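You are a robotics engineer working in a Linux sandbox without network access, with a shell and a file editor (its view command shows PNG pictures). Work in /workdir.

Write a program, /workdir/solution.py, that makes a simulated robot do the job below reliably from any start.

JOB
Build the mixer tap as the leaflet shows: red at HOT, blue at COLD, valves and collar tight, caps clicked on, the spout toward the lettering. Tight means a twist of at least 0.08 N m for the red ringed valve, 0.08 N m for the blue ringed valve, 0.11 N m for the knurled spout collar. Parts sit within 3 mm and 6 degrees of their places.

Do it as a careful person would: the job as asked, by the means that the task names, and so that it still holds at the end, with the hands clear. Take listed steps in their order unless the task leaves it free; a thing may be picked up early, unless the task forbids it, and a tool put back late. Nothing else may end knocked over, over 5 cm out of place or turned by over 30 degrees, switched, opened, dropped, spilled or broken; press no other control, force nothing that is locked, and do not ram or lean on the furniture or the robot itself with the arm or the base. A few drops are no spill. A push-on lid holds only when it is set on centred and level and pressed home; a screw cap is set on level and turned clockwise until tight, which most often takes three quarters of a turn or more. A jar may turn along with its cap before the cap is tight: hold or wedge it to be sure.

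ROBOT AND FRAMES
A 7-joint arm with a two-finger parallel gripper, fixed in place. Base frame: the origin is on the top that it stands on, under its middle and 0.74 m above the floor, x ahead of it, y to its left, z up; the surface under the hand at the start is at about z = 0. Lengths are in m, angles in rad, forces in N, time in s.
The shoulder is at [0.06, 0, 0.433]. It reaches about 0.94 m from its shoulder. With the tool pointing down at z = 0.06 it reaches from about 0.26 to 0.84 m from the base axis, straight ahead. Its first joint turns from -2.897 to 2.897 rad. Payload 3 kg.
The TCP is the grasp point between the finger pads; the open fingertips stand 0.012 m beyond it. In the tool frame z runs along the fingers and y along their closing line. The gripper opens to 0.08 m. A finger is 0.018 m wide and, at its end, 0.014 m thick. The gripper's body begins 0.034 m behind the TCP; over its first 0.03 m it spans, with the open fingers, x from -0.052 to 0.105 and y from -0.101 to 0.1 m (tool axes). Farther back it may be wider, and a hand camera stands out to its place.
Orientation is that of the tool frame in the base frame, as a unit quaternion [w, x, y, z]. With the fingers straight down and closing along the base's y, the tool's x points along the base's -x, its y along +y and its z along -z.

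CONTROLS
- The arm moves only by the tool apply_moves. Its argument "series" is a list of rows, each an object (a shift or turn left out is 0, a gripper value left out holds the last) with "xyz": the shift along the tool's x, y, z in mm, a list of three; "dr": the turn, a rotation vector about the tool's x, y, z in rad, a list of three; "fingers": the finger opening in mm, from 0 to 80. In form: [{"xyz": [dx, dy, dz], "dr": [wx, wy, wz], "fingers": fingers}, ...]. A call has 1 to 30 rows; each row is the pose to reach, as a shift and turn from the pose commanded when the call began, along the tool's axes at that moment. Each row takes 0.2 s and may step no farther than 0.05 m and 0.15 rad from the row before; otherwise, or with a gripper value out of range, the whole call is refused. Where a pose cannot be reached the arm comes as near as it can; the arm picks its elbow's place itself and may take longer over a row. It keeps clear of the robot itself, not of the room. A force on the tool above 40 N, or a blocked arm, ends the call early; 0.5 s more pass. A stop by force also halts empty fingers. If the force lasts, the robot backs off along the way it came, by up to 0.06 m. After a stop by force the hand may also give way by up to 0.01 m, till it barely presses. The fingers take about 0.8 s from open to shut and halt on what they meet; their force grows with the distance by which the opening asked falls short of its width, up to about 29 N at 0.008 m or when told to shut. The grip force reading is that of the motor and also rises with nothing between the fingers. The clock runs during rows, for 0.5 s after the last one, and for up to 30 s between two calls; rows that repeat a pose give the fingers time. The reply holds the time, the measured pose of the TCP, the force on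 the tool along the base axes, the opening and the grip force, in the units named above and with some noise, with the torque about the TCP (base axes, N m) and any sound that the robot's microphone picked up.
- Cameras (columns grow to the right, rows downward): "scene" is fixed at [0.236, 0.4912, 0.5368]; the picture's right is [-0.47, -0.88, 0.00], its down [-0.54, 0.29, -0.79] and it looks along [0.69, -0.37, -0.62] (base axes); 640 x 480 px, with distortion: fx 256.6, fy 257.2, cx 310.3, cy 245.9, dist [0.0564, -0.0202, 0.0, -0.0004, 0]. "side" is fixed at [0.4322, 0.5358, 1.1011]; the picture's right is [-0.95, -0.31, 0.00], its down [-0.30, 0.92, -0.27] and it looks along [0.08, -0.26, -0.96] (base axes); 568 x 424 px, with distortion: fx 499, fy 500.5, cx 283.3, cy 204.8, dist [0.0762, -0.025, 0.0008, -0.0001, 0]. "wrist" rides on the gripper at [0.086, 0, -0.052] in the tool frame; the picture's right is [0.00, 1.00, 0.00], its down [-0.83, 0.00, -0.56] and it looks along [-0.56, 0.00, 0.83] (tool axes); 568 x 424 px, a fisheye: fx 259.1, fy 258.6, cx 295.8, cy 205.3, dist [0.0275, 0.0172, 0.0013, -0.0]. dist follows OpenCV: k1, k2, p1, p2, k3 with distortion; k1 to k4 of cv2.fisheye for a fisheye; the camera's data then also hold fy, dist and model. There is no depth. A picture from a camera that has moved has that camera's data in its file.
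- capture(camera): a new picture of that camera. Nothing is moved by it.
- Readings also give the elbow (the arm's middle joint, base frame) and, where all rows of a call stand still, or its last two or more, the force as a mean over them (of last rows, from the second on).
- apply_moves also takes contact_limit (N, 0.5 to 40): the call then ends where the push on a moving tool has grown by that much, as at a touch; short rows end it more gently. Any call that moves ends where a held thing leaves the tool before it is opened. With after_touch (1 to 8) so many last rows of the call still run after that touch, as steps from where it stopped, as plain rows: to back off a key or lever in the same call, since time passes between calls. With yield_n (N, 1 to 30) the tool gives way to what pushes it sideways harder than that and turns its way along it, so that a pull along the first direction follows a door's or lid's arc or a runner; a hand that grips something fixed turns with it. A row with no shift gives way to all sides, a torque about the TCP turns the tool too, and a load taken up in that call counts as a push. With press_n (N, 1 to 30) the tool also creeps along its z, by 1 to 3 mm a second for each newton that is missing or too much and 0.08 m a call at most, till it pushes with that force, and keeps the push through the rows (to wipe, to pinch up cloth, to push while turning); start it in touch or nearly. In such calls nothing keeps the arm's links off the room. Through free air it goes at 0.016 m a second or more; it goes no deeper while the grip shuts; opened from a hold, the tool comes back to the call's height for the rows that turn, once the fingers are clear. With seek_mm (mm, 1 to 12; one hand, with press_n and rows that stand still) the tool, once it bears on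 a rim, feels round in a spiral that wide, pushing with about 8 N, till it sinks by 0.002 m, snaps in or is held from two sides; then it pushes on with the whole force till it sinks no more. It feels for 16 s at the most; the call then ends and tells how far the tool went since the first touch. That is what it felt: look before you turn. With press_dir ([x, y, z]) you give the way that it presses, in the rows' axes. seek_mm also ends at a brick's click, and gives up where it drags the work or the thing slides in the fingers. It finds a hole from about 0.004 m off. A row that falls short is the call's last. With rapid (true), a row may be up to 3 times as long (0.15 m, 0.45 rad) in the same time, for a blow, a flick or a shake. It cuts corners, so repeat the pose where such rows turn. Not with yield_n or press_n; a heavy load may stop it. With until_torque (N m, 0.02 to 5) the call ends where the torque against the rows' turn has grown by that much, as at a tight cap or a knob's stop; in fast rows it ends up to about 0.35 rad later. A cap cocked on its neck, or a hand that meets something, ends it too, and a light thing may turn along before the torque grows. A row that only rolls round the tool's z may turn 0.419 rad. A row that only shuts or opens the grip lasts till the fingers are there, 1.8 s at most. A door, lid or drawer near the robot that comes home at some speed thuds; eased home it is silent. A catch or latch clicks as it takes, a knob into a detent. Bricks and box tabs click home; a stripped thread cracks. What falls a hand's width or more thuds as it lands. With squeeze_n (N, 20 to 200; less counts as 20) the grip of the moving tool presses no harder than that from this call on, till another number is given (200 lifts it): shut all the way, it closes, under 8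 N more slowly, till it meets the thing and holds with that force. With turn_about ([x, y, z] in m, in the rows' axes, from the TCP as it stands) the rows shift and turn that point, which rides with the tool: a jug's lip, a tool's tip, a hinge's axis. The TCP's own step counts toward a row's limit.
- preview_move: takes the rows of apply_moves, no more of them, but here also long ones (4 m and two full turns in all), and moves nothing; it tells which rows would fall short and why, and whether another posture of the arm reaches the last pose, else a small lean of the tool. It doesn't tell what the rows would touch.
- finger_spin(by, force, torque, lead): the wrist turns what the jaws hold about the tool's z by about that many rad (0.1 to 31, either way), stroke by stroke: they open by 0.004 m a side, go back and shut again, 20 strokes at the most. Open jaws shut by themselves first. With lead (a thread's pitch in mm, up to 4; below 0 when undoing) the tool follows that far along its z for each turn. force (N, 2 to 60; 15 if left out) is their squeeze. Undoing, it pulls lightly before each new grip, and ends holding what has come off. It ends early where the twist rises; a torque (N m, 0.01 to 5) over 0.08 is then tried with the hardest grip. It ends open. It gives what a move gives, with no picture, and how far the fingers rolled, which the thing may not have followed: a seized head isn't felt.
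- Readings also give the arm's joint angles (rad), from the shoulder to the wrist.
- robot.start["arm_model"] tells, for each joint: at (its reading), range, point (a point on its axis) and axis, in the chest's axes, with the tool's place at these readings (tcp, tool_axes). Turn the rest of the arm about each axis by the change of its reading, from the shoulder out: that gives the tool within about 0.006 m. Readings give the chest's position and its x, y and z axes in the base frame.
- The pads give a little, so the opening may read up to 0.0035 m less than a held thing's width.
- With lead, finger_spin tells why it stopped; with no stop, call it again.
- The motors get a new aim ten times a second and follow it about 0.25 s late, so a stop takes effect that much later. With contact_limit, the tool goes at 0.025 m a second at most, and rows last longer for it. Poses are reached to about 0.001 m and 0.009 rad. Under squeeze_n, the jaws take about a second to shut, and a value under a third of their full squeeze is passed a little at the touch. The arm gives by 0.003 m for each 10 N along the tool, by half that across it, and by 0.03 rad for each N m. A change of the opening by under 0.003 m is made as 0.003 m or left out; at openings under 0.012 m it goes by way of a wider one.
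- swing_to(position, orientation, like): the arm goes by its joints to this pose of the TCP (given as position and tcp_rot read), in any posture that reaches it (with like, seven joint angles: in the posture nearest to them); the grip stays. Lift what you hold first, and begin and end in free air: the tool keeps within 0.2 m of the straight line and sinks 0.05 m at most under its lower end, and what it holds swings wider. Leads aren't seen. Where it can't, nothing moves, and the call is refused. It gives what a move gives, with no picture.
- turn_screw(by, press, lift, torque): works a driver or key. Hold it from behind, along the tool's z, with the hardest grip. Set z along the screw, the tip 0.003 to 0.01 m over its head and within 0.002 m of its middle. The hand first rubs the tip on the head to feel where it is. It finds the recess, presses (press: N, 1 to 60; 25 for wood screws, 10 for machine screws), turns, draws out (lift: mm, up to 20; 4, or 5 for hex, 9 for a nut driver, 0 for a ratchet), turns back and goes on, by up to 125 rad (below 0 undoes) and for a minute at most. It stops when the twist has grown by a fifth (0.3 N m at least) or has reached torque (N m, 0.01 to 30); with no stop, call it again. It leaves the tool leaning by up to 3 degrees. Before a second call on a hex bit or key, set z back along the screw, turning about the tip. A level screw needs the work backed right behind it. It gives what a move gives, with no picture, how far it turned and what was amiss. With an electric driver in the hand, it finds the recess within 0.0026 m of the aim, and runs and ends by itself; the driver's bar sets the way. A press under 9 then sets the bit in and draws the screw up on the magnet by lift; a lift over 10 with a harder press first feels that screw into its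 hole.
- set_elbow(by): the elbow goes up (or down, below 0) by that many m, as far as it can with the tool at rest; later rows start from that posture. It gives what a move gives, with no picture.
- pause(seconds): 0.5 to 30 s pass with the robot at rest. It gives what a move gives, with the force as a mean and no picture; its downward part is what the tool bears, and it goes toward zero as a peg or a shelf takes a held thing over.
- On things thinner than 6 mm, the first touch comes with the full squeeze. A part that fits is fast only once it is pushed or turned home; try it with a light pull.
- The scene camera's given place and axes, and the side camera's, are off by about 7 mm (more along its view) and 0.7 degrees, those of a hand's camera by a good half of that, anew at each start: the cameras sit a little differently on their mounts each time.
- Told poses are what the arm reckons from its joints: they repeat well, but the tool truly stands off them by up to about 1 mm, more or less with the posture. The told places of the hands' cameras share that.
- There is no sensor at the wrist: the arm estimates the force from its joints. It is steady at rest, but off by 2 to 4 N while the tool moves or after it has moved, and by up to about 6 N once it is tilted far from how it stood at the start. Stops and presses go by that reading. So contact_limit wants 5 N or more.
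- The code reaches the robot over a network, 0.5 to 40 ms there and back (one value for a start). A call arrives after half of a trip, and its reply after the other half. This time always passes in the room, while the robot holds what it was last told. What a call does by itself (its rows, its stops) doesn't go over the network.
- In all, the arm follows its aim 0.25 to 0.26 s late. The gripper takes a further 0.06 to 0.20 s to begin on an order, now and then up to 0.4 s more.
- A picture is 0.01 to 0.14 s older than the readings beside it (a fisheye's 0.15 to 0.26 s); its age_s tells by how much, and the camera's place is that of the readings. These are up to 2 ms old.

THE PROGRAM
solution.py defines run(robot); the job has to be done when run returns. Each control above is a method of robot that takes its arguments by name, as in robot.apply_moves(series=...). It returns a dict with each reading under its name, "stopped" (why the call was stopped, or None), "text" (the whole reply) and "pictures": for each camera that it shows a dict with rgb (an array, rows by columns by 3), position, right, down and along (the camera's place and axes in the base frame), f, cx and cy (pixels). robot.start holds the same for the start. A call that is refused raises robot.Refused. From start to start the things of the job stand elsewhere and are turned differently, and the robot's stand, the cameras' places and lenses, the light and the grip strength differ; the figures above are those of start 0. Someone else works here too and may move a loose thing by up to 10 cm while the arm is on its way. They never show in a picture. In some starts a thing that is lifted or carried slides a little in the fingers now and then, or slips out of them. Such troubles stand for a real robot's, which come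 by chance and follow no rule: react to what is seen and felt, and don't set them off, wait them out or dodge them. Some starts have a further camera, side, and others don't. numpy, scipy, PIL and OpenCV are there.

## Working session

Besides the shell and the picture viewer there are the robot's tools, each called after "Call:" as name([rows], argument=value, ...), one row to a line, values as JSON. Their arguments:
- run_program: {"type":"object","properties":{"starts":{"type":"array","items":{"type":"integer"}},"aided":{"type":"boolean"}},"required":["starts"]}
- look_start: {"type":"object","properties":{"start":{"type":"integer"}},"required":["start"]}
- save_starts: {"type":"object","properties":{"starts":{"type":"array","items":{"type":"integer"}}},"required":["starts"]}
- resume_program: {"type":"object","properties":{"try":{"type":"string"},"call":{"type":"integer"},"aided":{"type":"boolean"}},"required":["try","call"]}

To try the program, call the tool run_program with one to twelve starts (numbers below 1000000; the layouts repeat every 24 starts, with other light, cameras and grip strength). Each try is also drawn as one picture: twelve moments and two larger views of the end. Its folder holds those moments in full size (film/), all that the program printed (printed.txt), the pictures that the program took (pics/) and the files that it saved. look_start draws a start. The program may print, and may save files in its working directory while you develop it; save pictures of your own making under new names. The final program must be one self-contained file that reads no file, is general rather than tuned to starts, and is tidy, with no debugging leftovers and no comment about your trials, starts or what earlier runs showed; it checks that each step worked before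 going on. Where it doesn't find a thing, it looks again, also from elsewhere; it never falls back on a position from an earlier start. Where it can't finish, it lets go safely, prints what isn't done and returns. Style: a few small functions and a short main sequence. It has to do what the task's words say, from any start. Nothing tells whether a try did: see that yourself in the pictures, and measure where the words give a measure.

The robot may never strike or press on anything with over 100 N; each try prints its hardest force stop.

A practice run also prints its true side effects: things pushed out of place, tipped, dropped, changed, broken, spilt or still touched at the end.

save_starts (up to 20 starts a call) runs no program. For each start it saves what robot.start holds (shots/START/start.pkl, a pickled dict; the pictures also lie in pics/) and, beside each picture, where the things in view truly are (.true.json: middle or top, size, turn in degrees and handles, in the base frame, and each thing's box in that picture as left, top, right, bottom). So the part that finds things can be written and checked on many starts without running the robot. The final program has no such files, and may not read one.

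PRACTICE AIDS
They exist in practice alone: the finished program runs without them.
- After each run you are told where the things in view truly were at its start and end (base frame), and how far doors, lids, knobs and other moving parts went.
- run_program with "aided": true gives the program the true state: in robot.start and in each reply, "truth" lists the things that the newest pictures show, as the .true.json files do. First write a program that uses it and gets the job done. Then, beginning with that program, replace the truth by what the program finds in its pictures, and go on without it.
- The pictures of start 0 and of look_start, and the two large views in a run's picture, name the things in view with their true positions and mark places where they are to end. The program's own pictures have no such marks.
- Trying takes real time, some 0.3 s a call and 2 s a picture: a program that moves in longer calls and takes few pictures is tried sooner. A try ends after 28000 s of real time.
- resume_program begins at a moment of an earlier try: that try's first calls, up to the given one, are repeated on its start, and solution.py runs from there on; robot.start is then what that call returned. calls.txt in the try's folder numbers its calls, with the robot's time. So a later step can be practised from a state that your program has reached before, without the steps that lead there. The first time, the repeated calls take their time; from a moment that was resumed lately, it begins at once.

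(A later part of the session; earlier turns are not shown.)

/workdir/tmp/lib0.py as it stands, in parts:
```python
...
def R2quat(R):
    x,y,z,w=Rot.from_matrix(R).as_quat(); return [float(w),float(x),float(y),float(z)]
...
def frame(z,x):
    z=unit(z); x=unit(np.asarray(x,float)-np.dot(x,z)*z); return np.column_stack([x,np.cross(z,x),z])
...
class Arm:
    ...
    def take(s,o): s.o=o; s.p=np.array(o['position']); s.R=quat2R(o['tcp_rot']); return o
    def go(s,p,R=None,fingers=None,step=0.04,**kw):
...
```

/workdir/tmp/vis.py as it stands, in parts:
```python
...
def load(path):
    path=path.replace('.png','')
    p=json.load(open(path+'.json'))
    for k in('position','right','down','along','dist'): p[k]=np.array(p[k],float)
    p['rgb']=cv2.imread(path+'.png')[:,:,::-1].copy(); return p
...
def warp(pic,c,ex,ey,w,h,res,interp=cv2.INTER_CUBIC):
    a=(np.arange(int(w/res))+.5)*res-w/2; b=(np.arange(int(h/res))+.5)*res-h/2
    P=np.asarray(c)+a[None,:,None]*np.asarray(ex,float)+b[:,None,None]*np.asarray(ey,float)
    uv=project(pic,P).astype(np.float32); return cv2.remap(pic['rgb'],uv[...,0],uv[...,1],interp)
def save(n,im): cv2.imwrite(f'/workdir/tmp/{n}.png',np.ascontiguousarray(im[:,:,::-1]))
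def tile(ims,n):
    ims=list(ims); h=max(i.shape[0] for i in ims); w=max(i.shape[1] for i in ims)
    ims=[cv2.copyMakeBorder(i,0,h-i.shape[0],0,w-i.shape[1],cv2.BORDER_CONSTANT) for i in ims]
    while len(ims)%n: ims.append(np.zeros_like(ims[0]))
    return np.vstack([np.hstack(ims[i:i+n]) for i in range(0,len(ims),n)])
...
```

View /workdir/tmp/a.png

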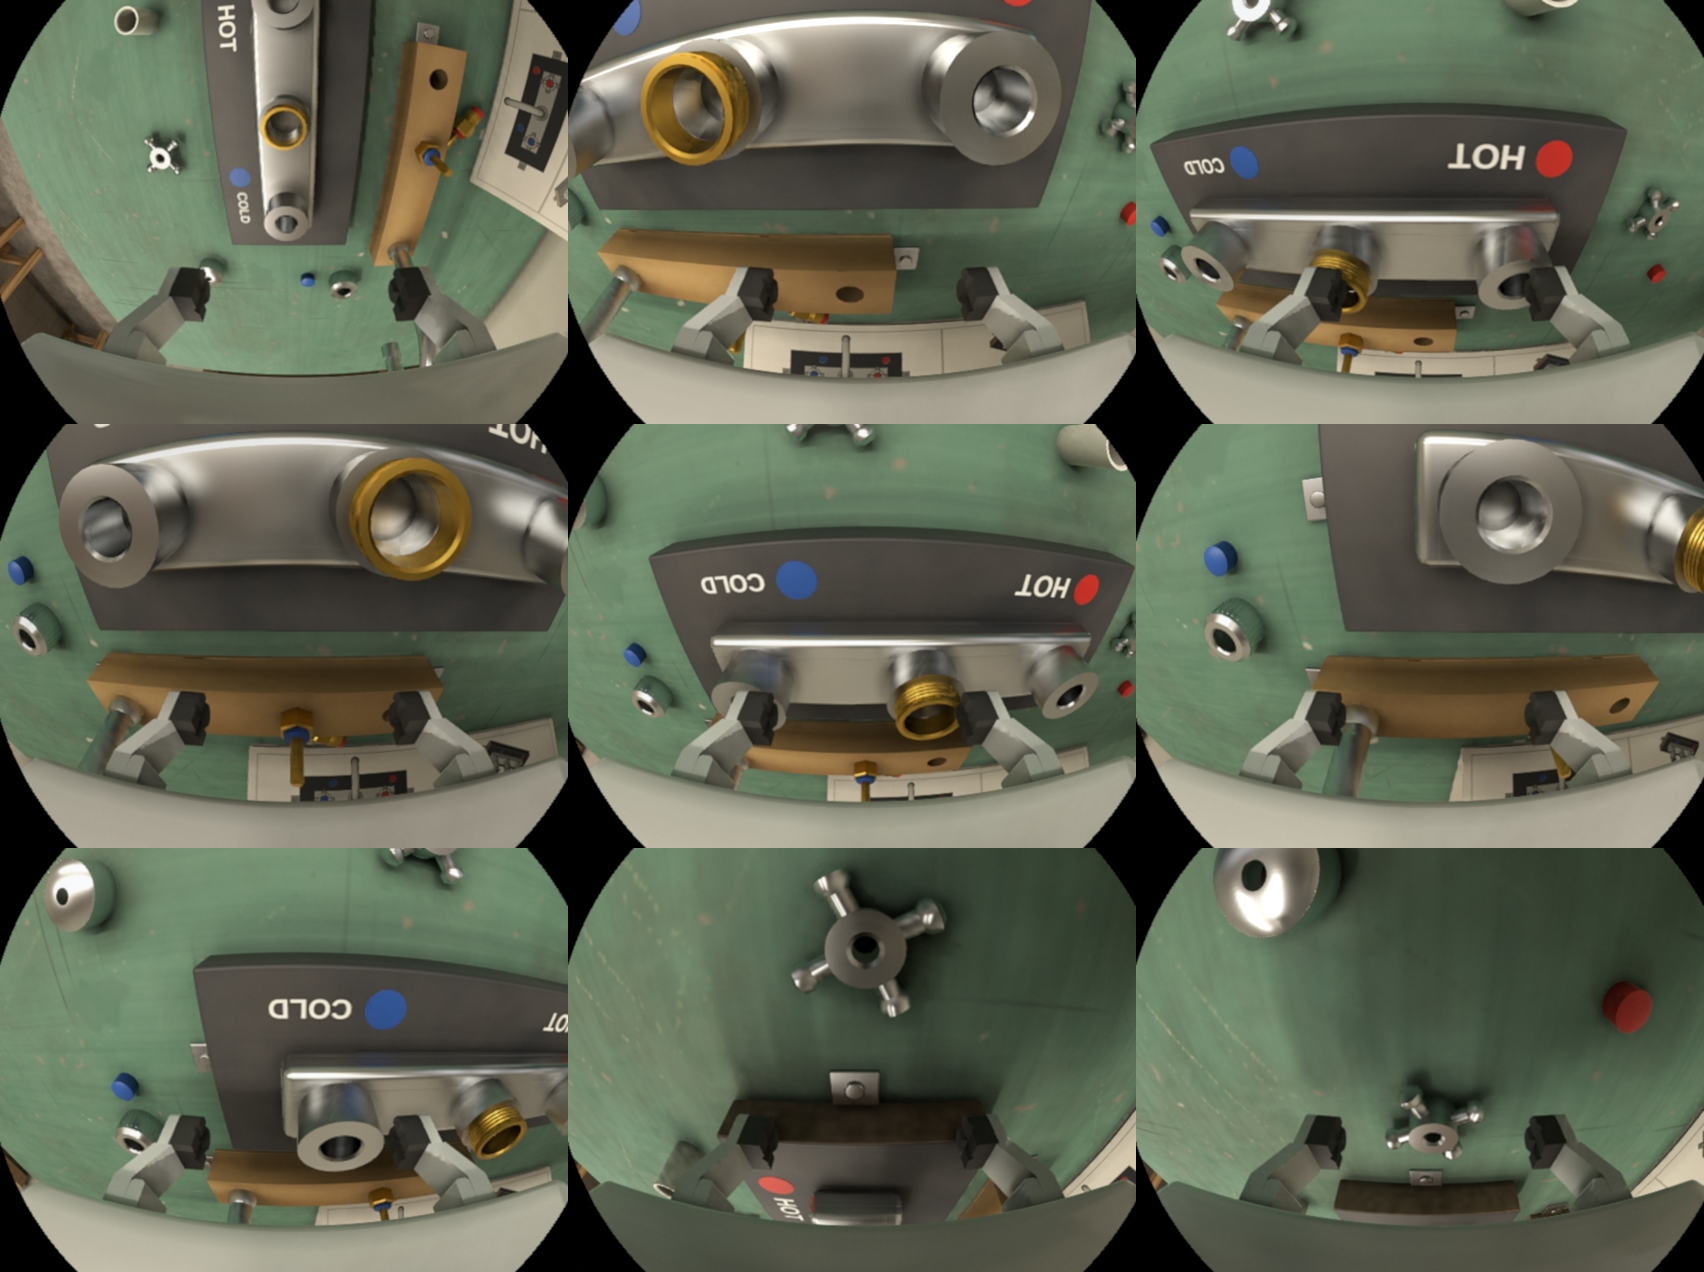

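View /workdir/tmp/b.png

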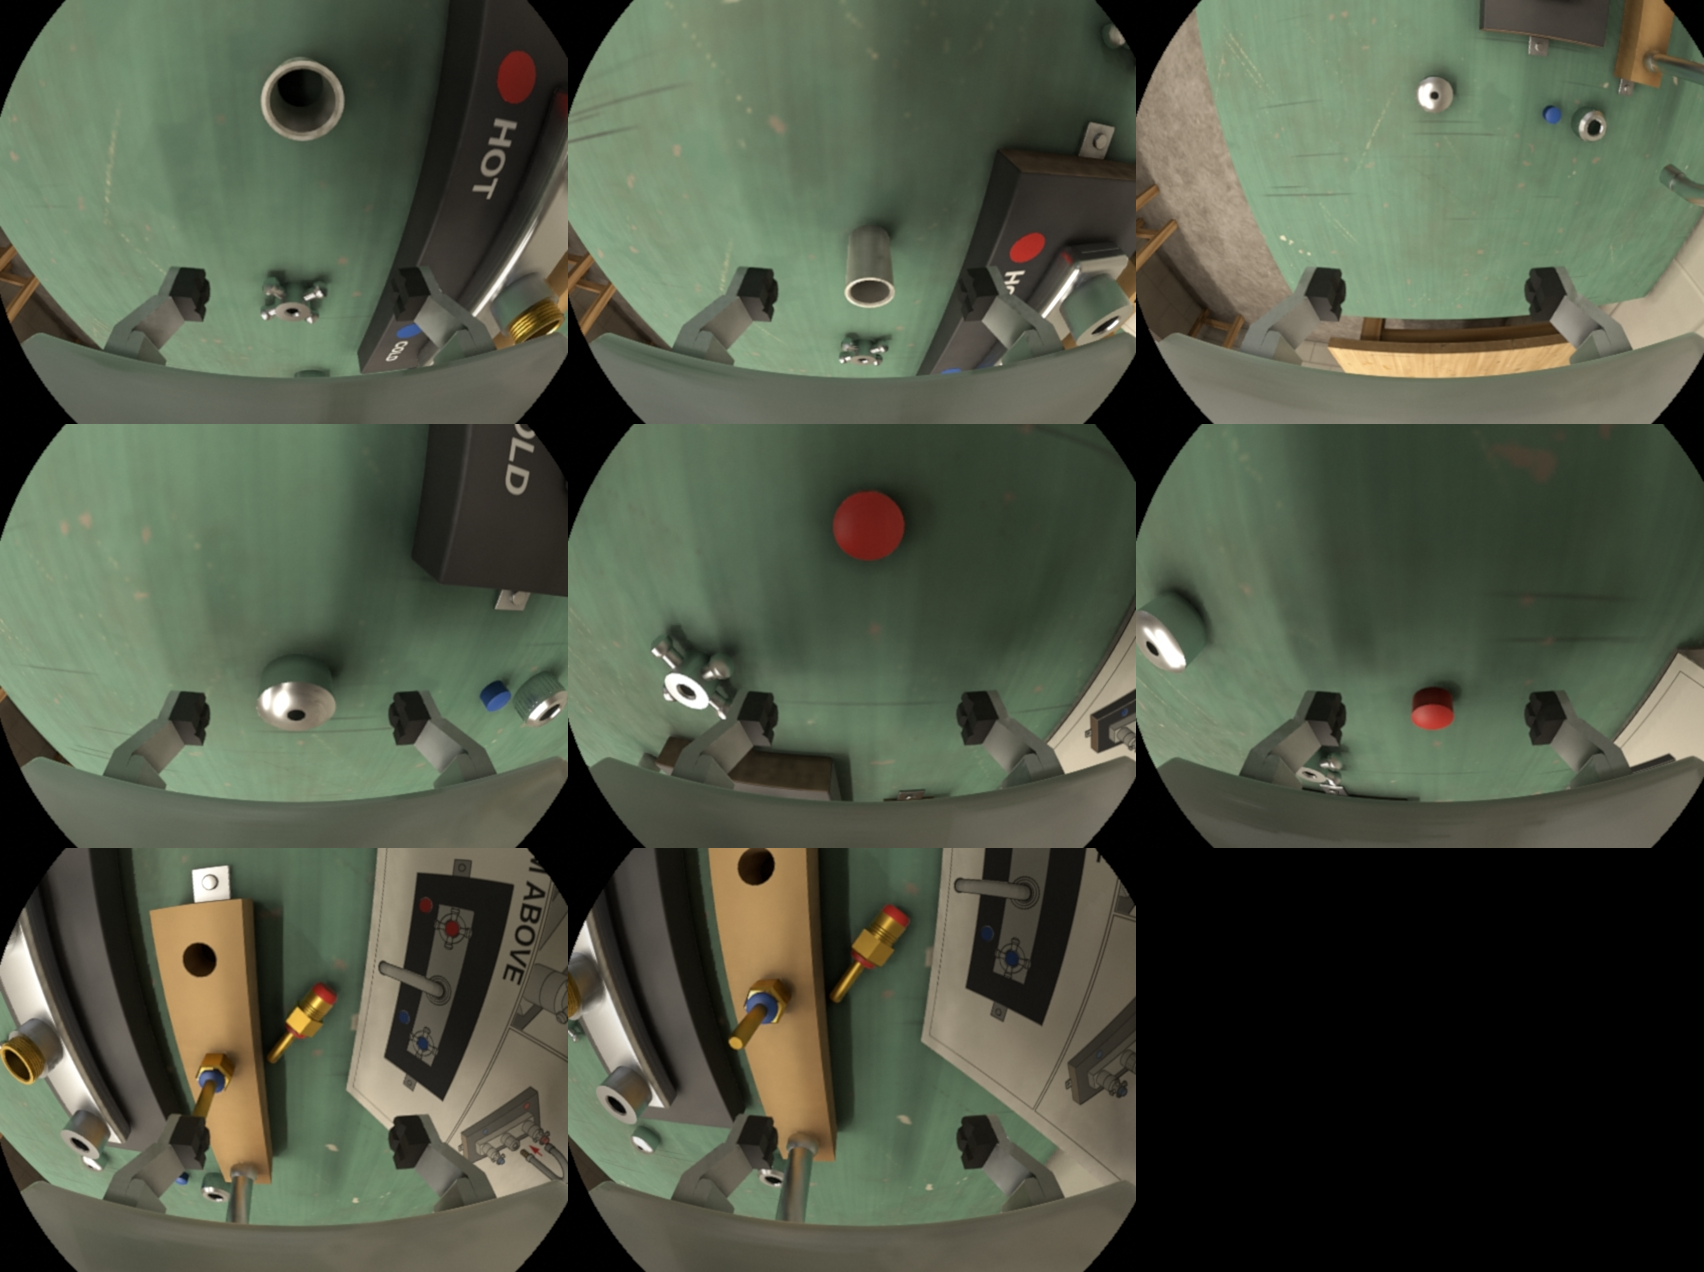

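```bash
cd /workdir; cat > tmp/a.py <<'E'
from vis import *
f=sorted(glob.glob('/workdir/runs/004_start10/pics/*wrist.png'))[1:]
P=[load(x) for x in f]
def grid(im,c,w,h,res,step=0.01):
    im=im.copy()
    for x in np.arange(np.ceil((c[0]-w/2)/step)*step,c[0]+w/2,step):
        u=int((x-c[0]+w/2)/res); cv2.line(im,(u,0),(u,8),(255,255,0),1)
        if round(x*100)%2==0: cv2.putText(im,f'{x*1000:.0f}',(u-12,20),0,.35,(255,255,0),1)
    for y in np.arange(np.ceil((c[1]-h/2)/step)*step,c[1]+h/2,step):
        v=int((c[1]+h/2-y)/res); cv2.line(im,(0,v),(8,v),(255,255,0),1)
        if round(y*100)%2==0: cv2.putText(im,f'{y*1000:.0f}',(10,v+4),0,.35,(255,255,0),1)
    return im
c=[0.61,0.16]
ims=[]
for i,z in [(0,.025),(4,.025),(0,.075),(3,.075)]:
    ims.append(grid(warp(P[i],[*c,z],[1,0,0],[0,-1,0],.36,.28,.0004),c,.36,.28,.0004))
save('a',tile(ims,2))
E
cd tmp; python3 a.py
```

```text
(no output)
```

View /workdir/tmp/a.png

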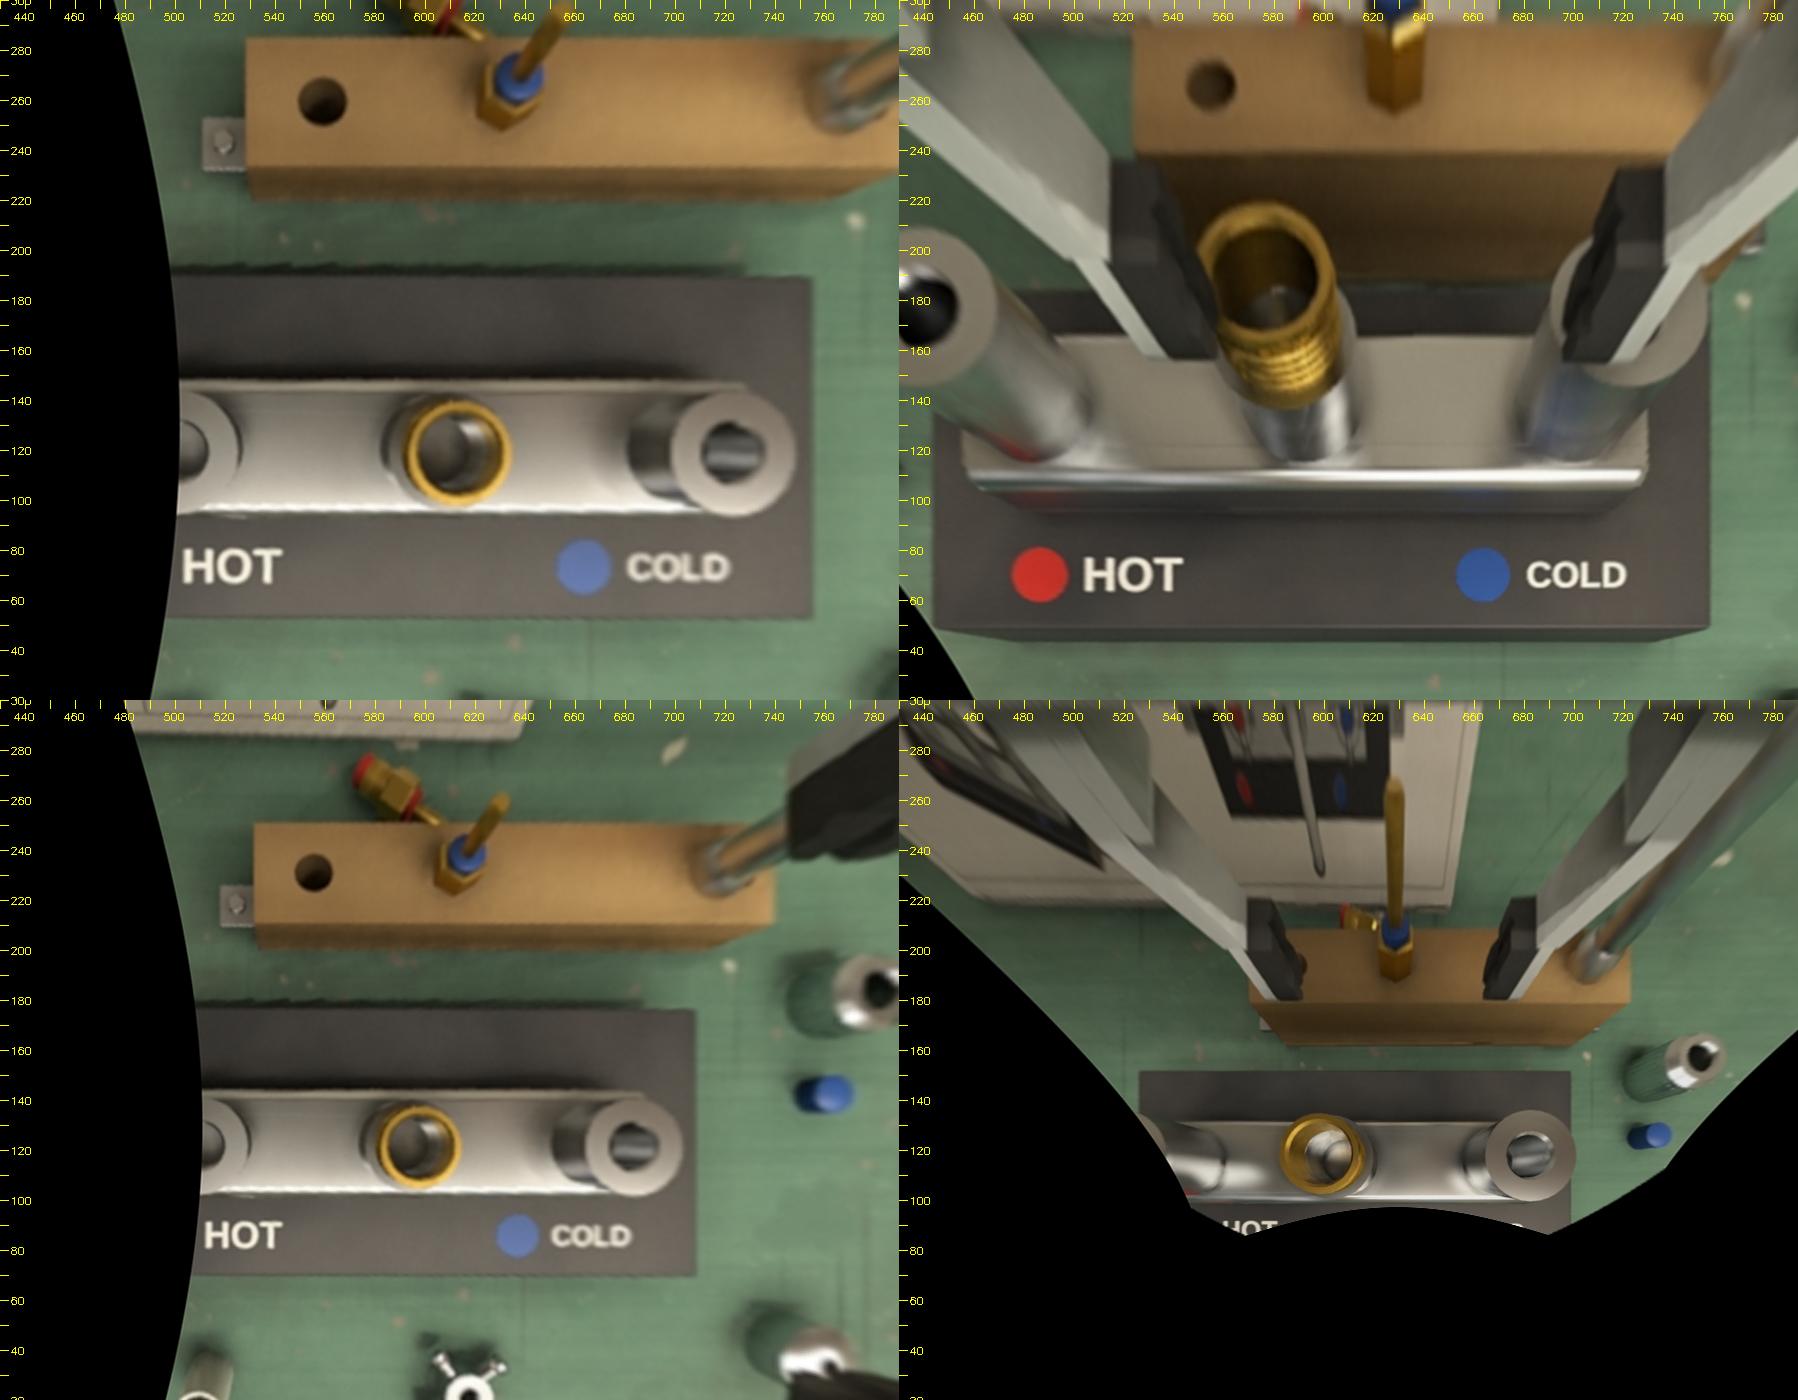

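```bash
cd /workdir; cat tmp/lib0.py > solution.py; cat >> solution.py <<'E'
def run(robot):
    a=Arm(robot)
    c=robot.start['pictures']['scene']
    t=c['position']+0.33*c['along']+0.05*c['down']
    al,dn,rt=c['along'],c['down'],c['right']
    a.go(a.p+[0,0,0.08])
    a.go([t[0],t[1],a.p[2]])
    for x,f in [(rt,80),(-rt,0),(-al,80),(al,30),(al,0)]:
        R=frame(dn,x)
        try:
            o=robot.swing_to(position=t.tolist(),orientation=R2quat(R)); a.take(o)
        except robot.Refused as e: print(e); continue
        a.go(t,R,fingers=f); robot.pause(seconds=1); o=a.go(t,R); robot.capture(camera='scene'); robot.capture(camera='wrist'); print(a.p.tolist(),a.R.tolist())
    R=frame([0,0,-1],[-1,0,0])
    a.take(robot.swing_to(position=[0.45,0.1,0.35],orientation=R2quat(R),like=robot.start['joint angles']))
    for az in (-1.2,0,1.2):
        u=np.array([np.cos(az),np.sin(az),0])
        a.go([0.06,0,0.3]+0.3*u,frame([0,0,-1],[-u[1],u[0],0])); robot.pause(seconds=.5); robot.capture(camera='wrist')
    print(robot.preview_move(series=[dict(xyz=[0,0,100]),dict(xyz=[0,900,100])]))
    print(robot.preview_move(series=[dict(xyz=[0,0,100]),dict(xyz=[0,0,100],dr=[0,0,3.1])]))
    print(robot.preview_move(series=[dict(xyz=[0,0,100]),dict(xyz=[0,0,100],dr=[0,0,-3.1])]))
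    print(a.o)
E
```

```text
(no output)
```

Call:
run_program(starts=[24], aided=true)

```text
start 24: the program ran to its end; ended at 56 s after 45 calls; force stops 0; side effects: none; picture: runs/005_start24/film.png
truly, at the start (base frame, m): valve shroud middle [0.819, 0.31, 0.012], turned -178.0 degrees; cross handle middle [0.708, 0.453, 0.009], turned 49.0 degrees; valve shroud middle [0.316, 0.303, 0.012], turned -147.0 degrees; cross handle middle [0.381, 0.237, 0.009], turned 45.0 degrees; spout bush middle [0.459, 0.339, 0.02], turned -56.0 degrees; swan neck spout middle [0.522, -0.05, 0.106], turned -45.0 degrees; red ringed valve middle [0.735, 0.102, 0.011], turned -57.0 degrees; red handle cap middle [0.726, 0.382, 0.007], turned -12.0 degrees; blue ringed valve middle [0.631, 0.118, 0.011], turned -40.0 degrees; blue handle cap middle [0.415, -0.009, 0.007], turned -33.0 degrees; knurled spout collar middle [0.435, -0.167, 0.014], turned 111.0 degrees
truly, at the end (base frame, m): valve shroud middle [0.819, 0.31, 0.012], turned -178.0 degrees; cross handle middle [0.708, 0.453, 0.009], turned 49.0 degrees; valve shroud middle [0.316, 0.303, 0.012], turned -147.0 degrees; cross handle middle [0.381, 0.237, 0.009], turned 45.0 degrees; spout bush middle [0.459, 0.339, 0.02], turned -56.0 degrees; swan neck spout middle [0.522, -0.05, 0.106], turned -45.0 degrees; red ringed valve middle [0.735, 0.102, 0.011], turned -57.0 degrees; red handle cap middle [0.726, 0.382, 0.007], turned -12.0 degrees; blue ringed valve middle [0.631, 0.118, 0.011], turned -40.0 degrees; blue handle cap middle [0.415, -0.009, 0.007], turned -33.0 degrees; knurled spout collar middle [0.435, -0.167, 0.014], turned 111.0 degrees
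s the arm can: row 2 (row 2: the arm would meet the robot's body; short by 0.028 m and 0.105 rad)\njoints allow a turn about the tool's z of: [1.396, 0.0]\nchest position: [0.0001, 0.0001, 0.433]\nchest axes: [[1.0, 0.0001, 0.0], [-0.0001, 1.0, 0.0], [0.0, 0.0, 1.0]]", 'clock': 54.4, 'position': [0.3325, 0.039, 0.2993], 'tcp_rot': [0.005, 0.645, 0.764, -0.002], 'contact_force': [1.6, 0.2, 0.4], 'torque': [0.11, 0.23, -0.02], 'width': 0.0, 'grip_force': 15.2, 'joint angles': [-0.885, -1.471, 1.234, 2.957, 1.218, 1.524, 0.691], 'elbow': [-0.077, 0.2911, 0.4918], 'out of reach, approached as far as the arm can': "row 2 (row 2: the arm would meet the robot's body; short by 0.028 m and 0.105 rad)", "joints allow a turn about the tool's z of": [1.396, 0.0], 'chest position': [0.0001, 0.0001, 0.433], 'chest axes': [[1.0, 0.0001, 0.0], [-0.0001, 1.0, 0.0], [0.0, 0.0, 1.0]], 'truth': [{'name': 'valve shroud', 'centre': [0.819, 0.31, 0.012], 'size': [0.04, 0.04, 0.024], 'yaw': -178.0, 'tilt': 0, 'foot_top_z': [0.0, 0.024]}, {'name': 'cross handle', 'centre': [0.708, 0.453, 0.009], 'size': [0.057, 0.057, 0.018], 'yaw': 49.0, 'tilt': 0, 'foot_top_z': [0.0, 0.018]}, {'name': 'valve shroud', 'centre': [0.316, 0.303, 0.012], 'size': [0.04, 0.04, 0.024], 'yaw': -147.0, 'tilt': 0, 'foot_top_z': [0.0, 0.024]}, {'name': 'cross handle', 'centre': [0.381, 0.237, 0.009], 'size': [0.057, 0.057, 0.018], 'yaw': 45.0, 'tilt': 0, 'foot_top_z': [0.0, 0.018]}, {'name': 'spout bush', 'centre': [0.459, 0.339, 0.02], 'size': [0.025, 0.025, 0.04], 'yaw': -56.0, 'tilt': 0, 'foot_top_z': [0.0, 0.04]}, {'name': 'swan neck spout', 'centre': [0.522, -0.05, 0.106], 'size': [0.027, 0.136, 0.202], 'yaw': -45.0, 'tilt': 1, 'foot_top_z': [0.004, 0.208]}, {'name': 'red ringed valve', 'centre': [0.735, 0.102, 0.011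], 'size': [0.024, 0.021, 0.069], 'yaw': -57.0, 'tilt': 90, 'foot_top_z': [0.0, 0.021]}, {'name': 'red handle cap', 'centre': [0.726, 0.382, 0.007], 'size': [0.021, 0.021, 0.014], 'yaw': -12.0, 'tilt': 0, 'foot_top_z': [0.0, 0.014]}, {'name': 'blue ringed valve', 'centre': [0.631, 0.118, 0.011], 'size': [0.024, 0.021, 0.069], 'yaw': -40.0, 'tilt': 90, 'foot_top_z': [0.0, 0.021]}, {'name': 'blue handle cap', 'centre': [0.415, -0.009, 0.007], 'size': [0.021, 0.021, 0.014], 'yaw': -33.0, 'tilt': 0, 'foot_top_z': [0.0, 0.014]}, {'name': 'knurled spout collar', 'centre': [0.435, -0.167, 0.014], 'size': [0.042, 0.042, 0.027], 'yaw': 111.0, 'tilt': 0, 'foot_top_z': [0.0, 0.027]}], 'pictures': {}}
```

```bash
cd /workdir; cut -c1-700 runs/005_start24/printed.txt | head -9; cat > tmp/a.py <<'E'
from vis import *
import ast
D='/workdir/runs/005_start24/'
L=[l for l in open(D+'printed.txt') if l.startswith('[')]
f=sorted(glob.glob(D+'pics/*scene.png'))[1:]
ims=[]
for l,x in list(zip(L,f))[:4]:
    p,R=ast.literal_eval(l.replace('] [[','],[[',1)); p=np.array(p);R=np.array(R); pic=load(x)
    i=0 if abs(R[:,0]@pic['right'])>.7 else 1
    res=.0005; w=.32;h=.36
    c=p-0.13*R[:,2]
    im=warp(pic,c,R[:,i],R[:,2],w,h,res)
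    for v in np.arange(-.14,.15,.02):
        u=int((v+w/2)/res); cv2.line(im,(u,0),(u,im.shape[0]),(255,255,0) if abs(v)<1e-6 else (0,120,120),1); cv2.putText(im,f'{v*1000:.0f}',(u-10,im.shape[0]-5),0,.35,(255,0,0),1)
    for v in np.arange(-.30,.04,.02):
        u=int((v+.13+h/2)/res); cv2.line(im,(0,u),(im.shape[1],u),(255,255,0) if abs(v)<1e-6 else (0,120,120),1); cv2.putText(im,f'{v*1000:.0f}',(0,u),0,.35,(255,0,0),1)
    ims.append(im)
save('a',tile(ims[:3],3))
E
cd tmp; python3 a.py
```

```text
[0.4226, 0.4339, 0.2857] [[-0.9952602752317411, -0.07396927970970185, -0.06313105578767951], [-0.09718034333031605, 0.7324713108775885, 0.6738262087596988], [-0.0036007521215863196, 0.6767675556647904, -0.7361879584614678]]
[0.4228, 0.4349, 0.2864] [[0.9949341925006849, 0.07468116211583958, -0.0672954427731746], [0.10052817992916269, -0.7378299624614266, 0.6674586365718103], [0.0001939926282801263, -0.6708425079846965, -0.7415998192068702]]
[0.4221, 0.4349, 0.286] [[-0.07523999420315915, 0.9951176608748231, -0.06387318911193396], [0.7367064949602466, 0.09864124052391435, 0.6689794062236081], [0.6720137525048848, 0.0032782133737112584, -0.7405314103813421]]
[0.4218, 0.4361, 0.2866] [[0.07979033080916698, -0.9942280952714397, -0.07172166815048969], [-0.7357908109676194, -0.1072854041833805, 0.66865665669671], [-0.6724919223343706, -0.0005801914631828331, -0.7401042343973512]]
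[0.4217, 0.4354, 0.2861] [[0.07921060340509503, -0.9941762055254564, -0.07307087432901388], [-0.7349138728283247, -0.1077646927086092, 0.6695434045152655], [-0.6735185816535978, 0.0006658621665315834, -0.7391699918116952]]
{'stopped': None, 'text': 'would fall short: row 2 (row 2: the arm is stretched; short by 0.37 m and 0.0 rad; no clear posture reaches the last pose from here)', 'would fall short': 'row 2 (row 2: the arm is stretched; short by 0.37 m and 0.0 rad; no clear posture reaches the last pose from here)', 'truth': [{'name': 'valve shroud', 'centre': [0.819, 0.31, 0.012], 'size': [0.04, 0.04, 0.024], 'yaw': -178.0, 'tilt': 0, 'foot_top_z': [0.0, 0.024]}, {'name': 'cross handle', 'centre': [0.708, 0.453, 0.009], 'size': [0.057, 0.057, 0.018], 'yaw': 49.0, 'tilt': 0, 'foot_top_z': [0.0, 0.018]}, {'name': 'valve shroud', 'centre': [0.316, 0.303, 0.012], 'size': [0.04, 0.04, 0.024], 'yaw': -147.0, 'tilt
{'stopped': None, 'text': 'would fall short: row 2 (row 2: joint 7 at its end (1 is at the shoulder); short by 0.002 m and 1.658 rad; another posture of the arm reaches the last pose)', 'would fall short': 'row 2 (row 2: joint 7 at its end (1 is at the shoulder); short by 0.002 m and 1.658 rad; another posture of the arm reaches the last pose)', 'truth': [{'name': 'valve shroud', 'centre': [0.819, 0.31, 0.012], 'size': [0.04, 0.04, 0.024], 'yaw': -178.0, 'tilt': 0, 'foot_top_z': [0.0, 0.024]}, {'name': 'cross handle', 'centre': [0.708, 0.453, 0.009], 'size': [0.057, 0.057, 0.018], 'yaw': 49.0, 'tilt': 0, 'foot_top_z': [0.0, 0.018]}, {'name': 'valve shroud', 'centre': [0.316, 0.303, 0.012], '
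{'stopped': None, 'text': 'every row is in reach', 'every row is in reach': '', 'truth': [{'name': 'valve shroud', 'centre': [0.819, 0.31, 0.012], 'size': [0.04, 0.04, 0.024], 'yaw': -178.0, 'tilt': 0, 'foot_top_z': [0.0, 0.024]}, {'name': 'cross handle', 'centre': [0.708, 0.453, 0.009], 'size': [0.057, 0.057, 0.018], 'yaw': 49.0, 'tilt': 0, 'foot_top_z': [0.0, 0.018]}, {'name': 'valve shroud', 'centre': [0.316, 0.303, 0.012], 'size': [0.04, 0.04, 0.024], 'yaw': -147.0, 'tilt': 0, 'foot_top_z': [0.0, 0.024]}, {'name': 'cross handle', 'centre': [0.381, 0.237, 0.009], 'size': [0.057, 0.057, 0.018], 'yaw': 45.0, 'tilt': 0, 'foot_top_z': [0.0, 0.018]}, {'name': 'spout bush', 'centre': [0.459, 0.
{'stopped': None, 'text': "clock: 54.4\nposition: [0.3325, 0.039, 0.2993]\ntcp_rot: [0.005, 0.645, 0.764, -0.002]\ncontact_force: [1.6, 0.2, 0.4]\ntorque: [0.11, 0.23, -0.02]\nwidth: 0.0\ngrip_force: 15.2\njoint angles: [-0.885, -1.471, 1.234, 2.957, 1.218, 1.524, 0.691]\nelbow: [-0.077, 0.2911, 0.4918]\nout of reach, approached as far as the arm can: row 2 (row 2: the arm would meet the robot's body; short by 0.028 m and 0.105 rad)\njoints allow a turn about the tool's z of: [1.396, 0.0]\nchest position: [0.0001, 0.0001, 0.433]\nchest axes: [[1.0, 0.0001, 0.0], [-0.0001, 1.0, 0.0], [0.0, 0.0, 1.0]]", 'clock': 54.4, 'position': [0.3325, 0.039, 0.2993], 'tcp_rot': [0.005, 0.645, 0.764, -0.002
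```

View /workdir/tmp/a.png

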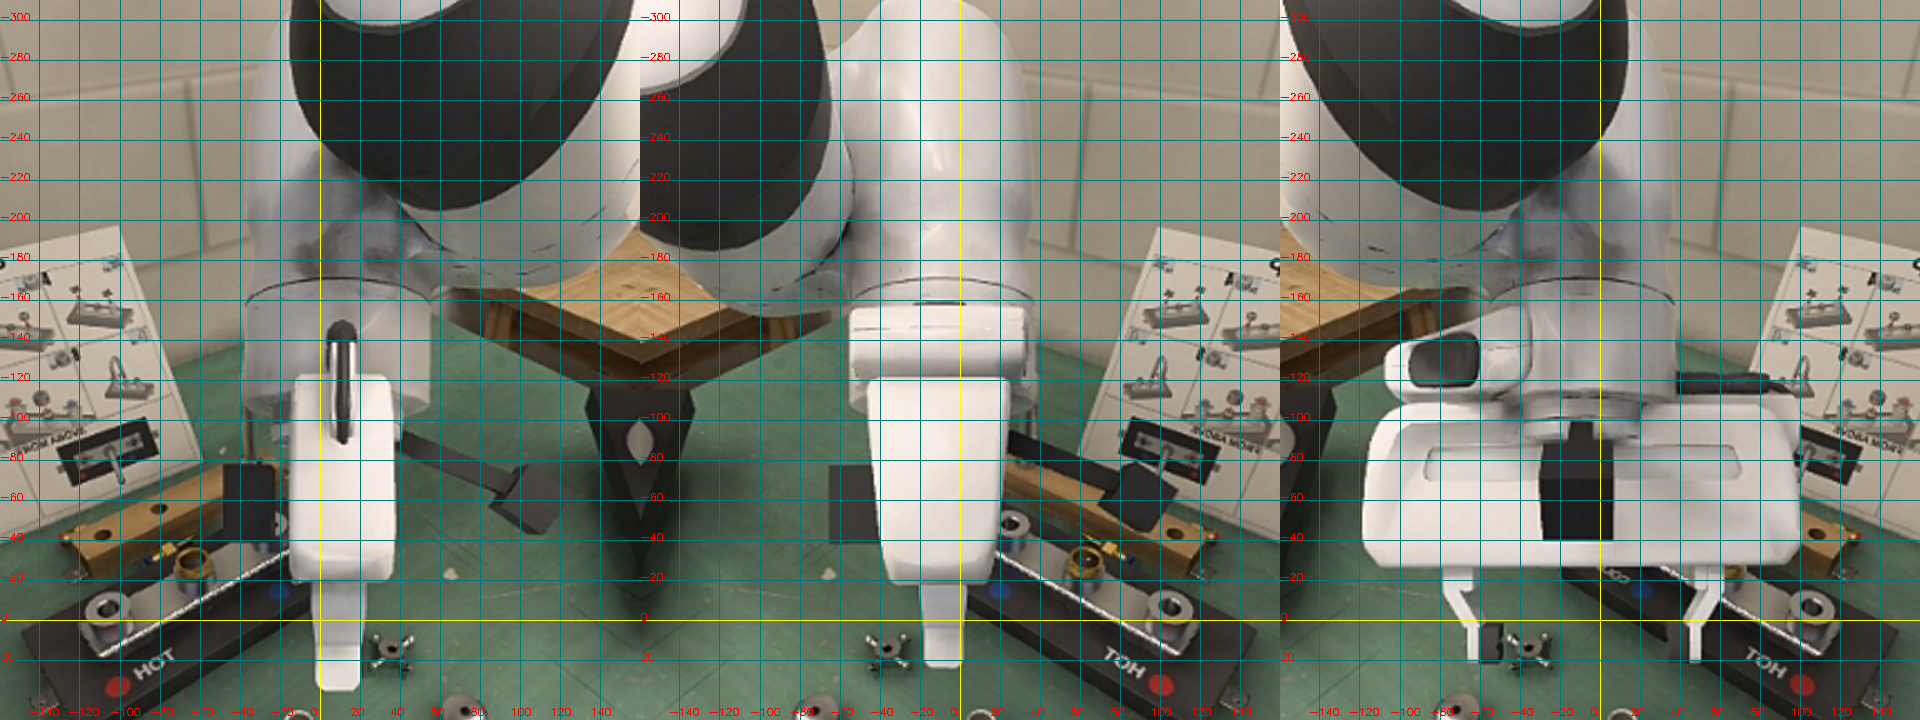

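```bash
cd /workdir; cat > tmp/a.py <<'E'
from vis import *
f=sorted(glob.glob('/workdir/runs/004_start10/pics/*wrist.png'))[1:]
P=[load(x) for x in f]
def ruled(im,w,h,res,step):
    im=im.copy()
    for v in np.arange(-np.floor(w/2/step)*step,w/2,step):
        u=int((v+w/2)/res); cv2.line(im,(u,0),(u,10),(255,255,0),1); cv2.putText(im,f'{v*1000:.0f}',(u-10,22),0,.35,(255,255,0),1)
    for v in np.arange(-np.floor(h/2/step)*step,h/2,step):
        u=int((v+h/2)/res); cv2.line(im,(0,u),(10,u),(255,255,0),1); cv2.putText(im,f'{v*1000:.0f}',(12,u+4),0,.35,(255,255,0),1)
    return im
a=np.radians(55-90); ex=np.array([np.cos(a),np.sin(a),0]); ey=np.array([ex[1],-ex[0],0])
ims=[ruled(warp(P[i],[.615,.307,.0105],ex,ey,.09,.04,.0001),.09,.04,.0001,.005) for i in (15,16)]
pic=load('/workdir/shots/0/pics/000_scene.png')
im2=[]
for s in (2,8,19):
    pic=load(f'/workdir/shots/{s}/pics/000_scene.png')
    im2.append(ruled(warp(pic,[0,0,.1],[1,0,0],[0,-1,0],.72,.72,.0012),.72,.72,.0012,.05))
save('a',tile([np.hstack(ims),np.hstack(im2)],1))
E
cd tmp; python3 a.py
```

```text
(no output)
```

View /workdir/tmp/a.png

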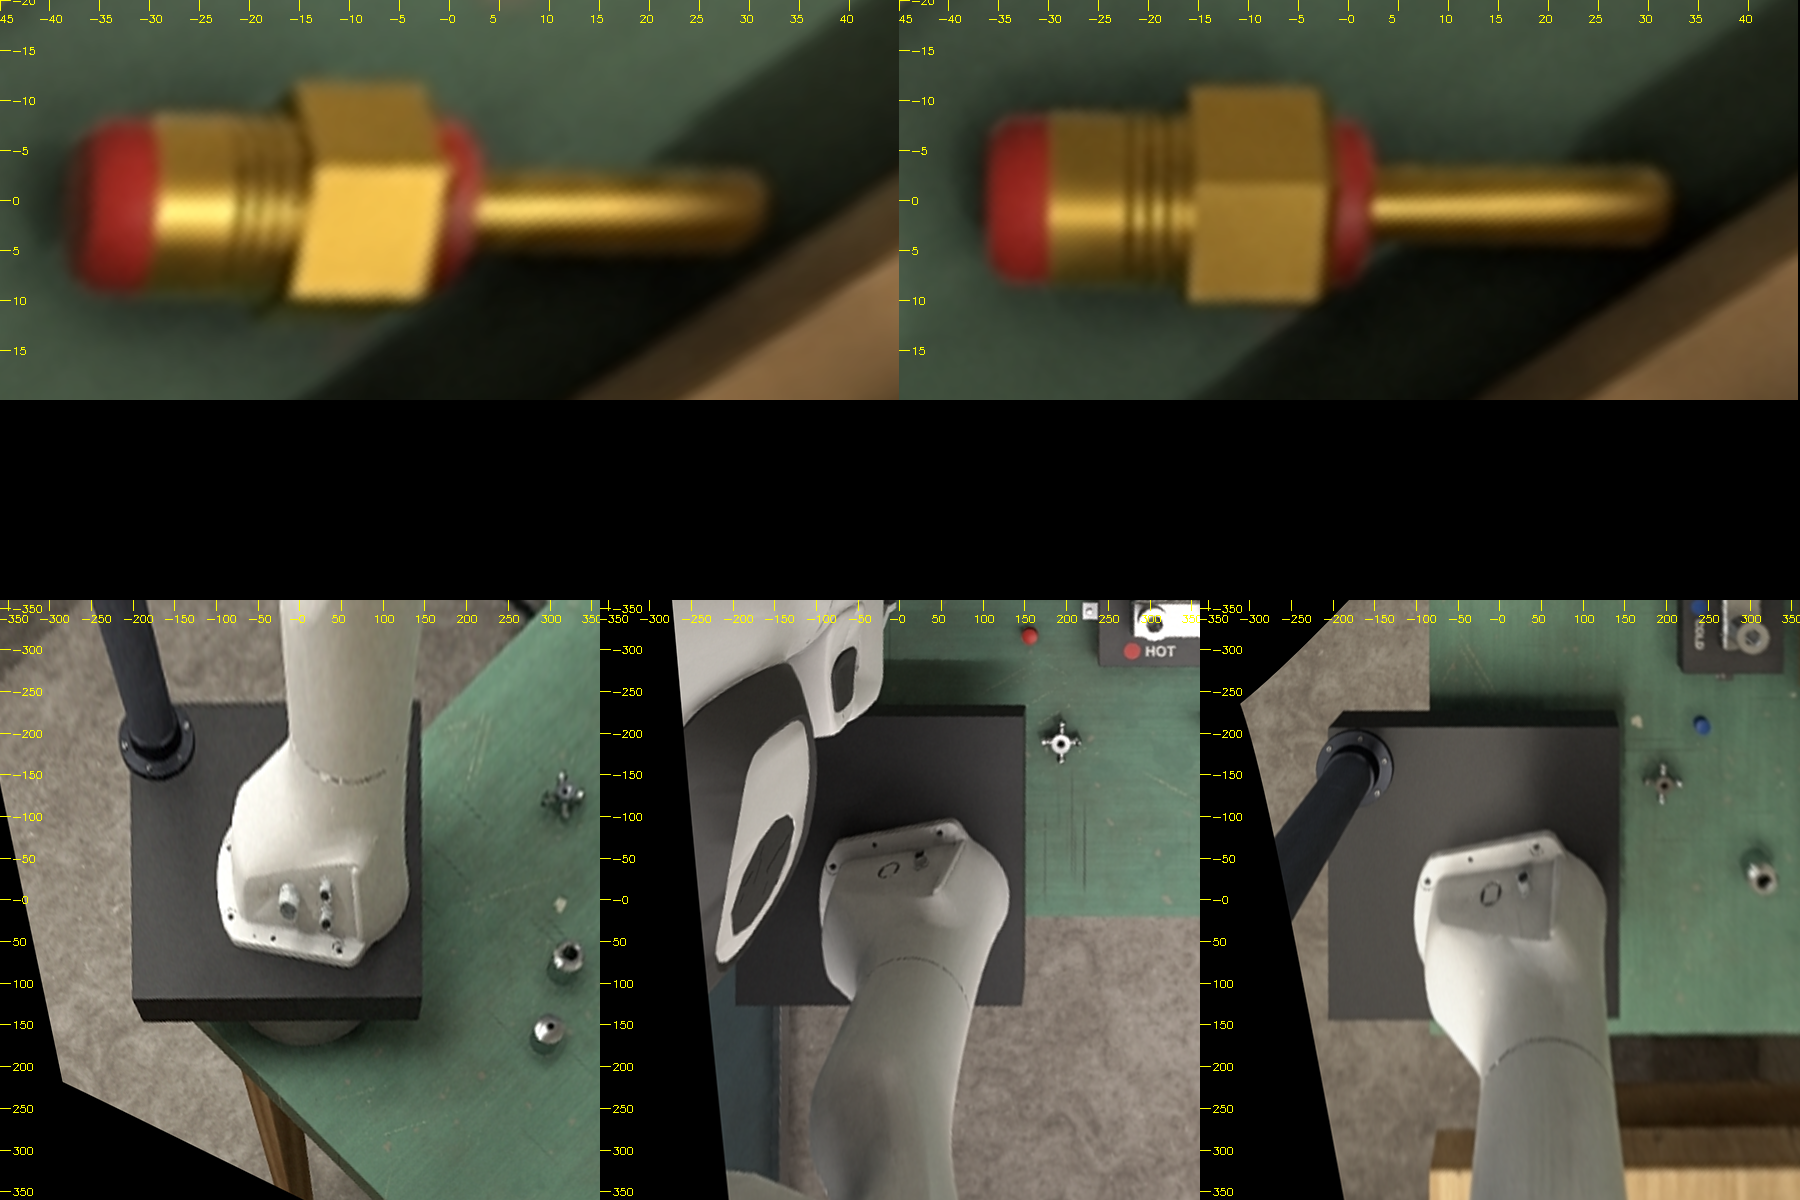

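```bash
cd /workdir
cat >> tmp/lib0.py <<'E'
def truth(o,name): return [t for t in o.get('truth',[]) if name in t['name']]
def rep(a,tag):
    o=a.o; print(f"{tag}: t={o['clock']} p={np.round(a.p*1000,1)} F={o['contact_force']} T={o['torque']} w={o['width']} g={o['grip_force']} stop={o['stopped']}", {k:v for k,v in o.items() if k not in('stopped','text','clock','position','tcp_rot','contact_force','torque','width','grip_force','joint angles','elbow','chest position','chest axes','truth','pictures',"joints allow a turn about the tool's z of")})
def grip(a,w,**kw): return a.take(a.r.apply_moves(series=[dict(fingers=w)]*2,**kw))
def fine(a,p,R,n=2):
    for _ in range(n+1):
        a.go(p,R); 
    print('   fine',np.round((a.p-p)*1000,2),np.round(Rot.from_matrix(a.R@R.T).as_rotvec(),4))
def down(yaw): return frame([0,0,-1],[np.cos(yaw),np.sin(yaw),0])
def show(a,name,cam='wrist'):
    o=a.r.capture(camera=cam); print('   ',[(t['name'],t['centre'],t['yaw'],t['tilt'],t['foot_top_z']) for t in truth(o,name)])
E
cat tmp/lib0.py > solution.py; cat >> solution.py <<'E'
def run(robot):
    a=Arm(robot); R=down(np.pi)
    a.go([0.63,0.255,0.3],R,fingers=40); fine(a,[0.63,0.255,0.11],R); fine(a,[0.63,0.255,0.0525],R); rep(a,'at'); show(a,'blue ringed')
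    grip(a,0); rep(a,'grip'); show(a,'blue ringed')
    a.go([0.63,0.255,0.13],R); rep(a,'lift'); show(a,'blue ringed')
    fine(a,[0.685,0.12,0.118],R); show(a,'blue ringed')
    a.go([0.685,0.12,0.085],R,step=0.002,contact_limit=6); rep(a,'touch'); show(a,'blue ringed')
    a.take(robot.apply_moves(series=[{}]*5,press_n=8)); rep(a,'press'); show(a,'blue ringed')
    grip(a,40); rep(a,'open'); show(a,'blue ringed')
    for k in range(4):
        a.take(robot.finger_spin(by=12,force=15,torque=0.12,lead=1.5)); rep(a,'spin'); show(a,'blue ringed')
E
```

```text
(no output)
```

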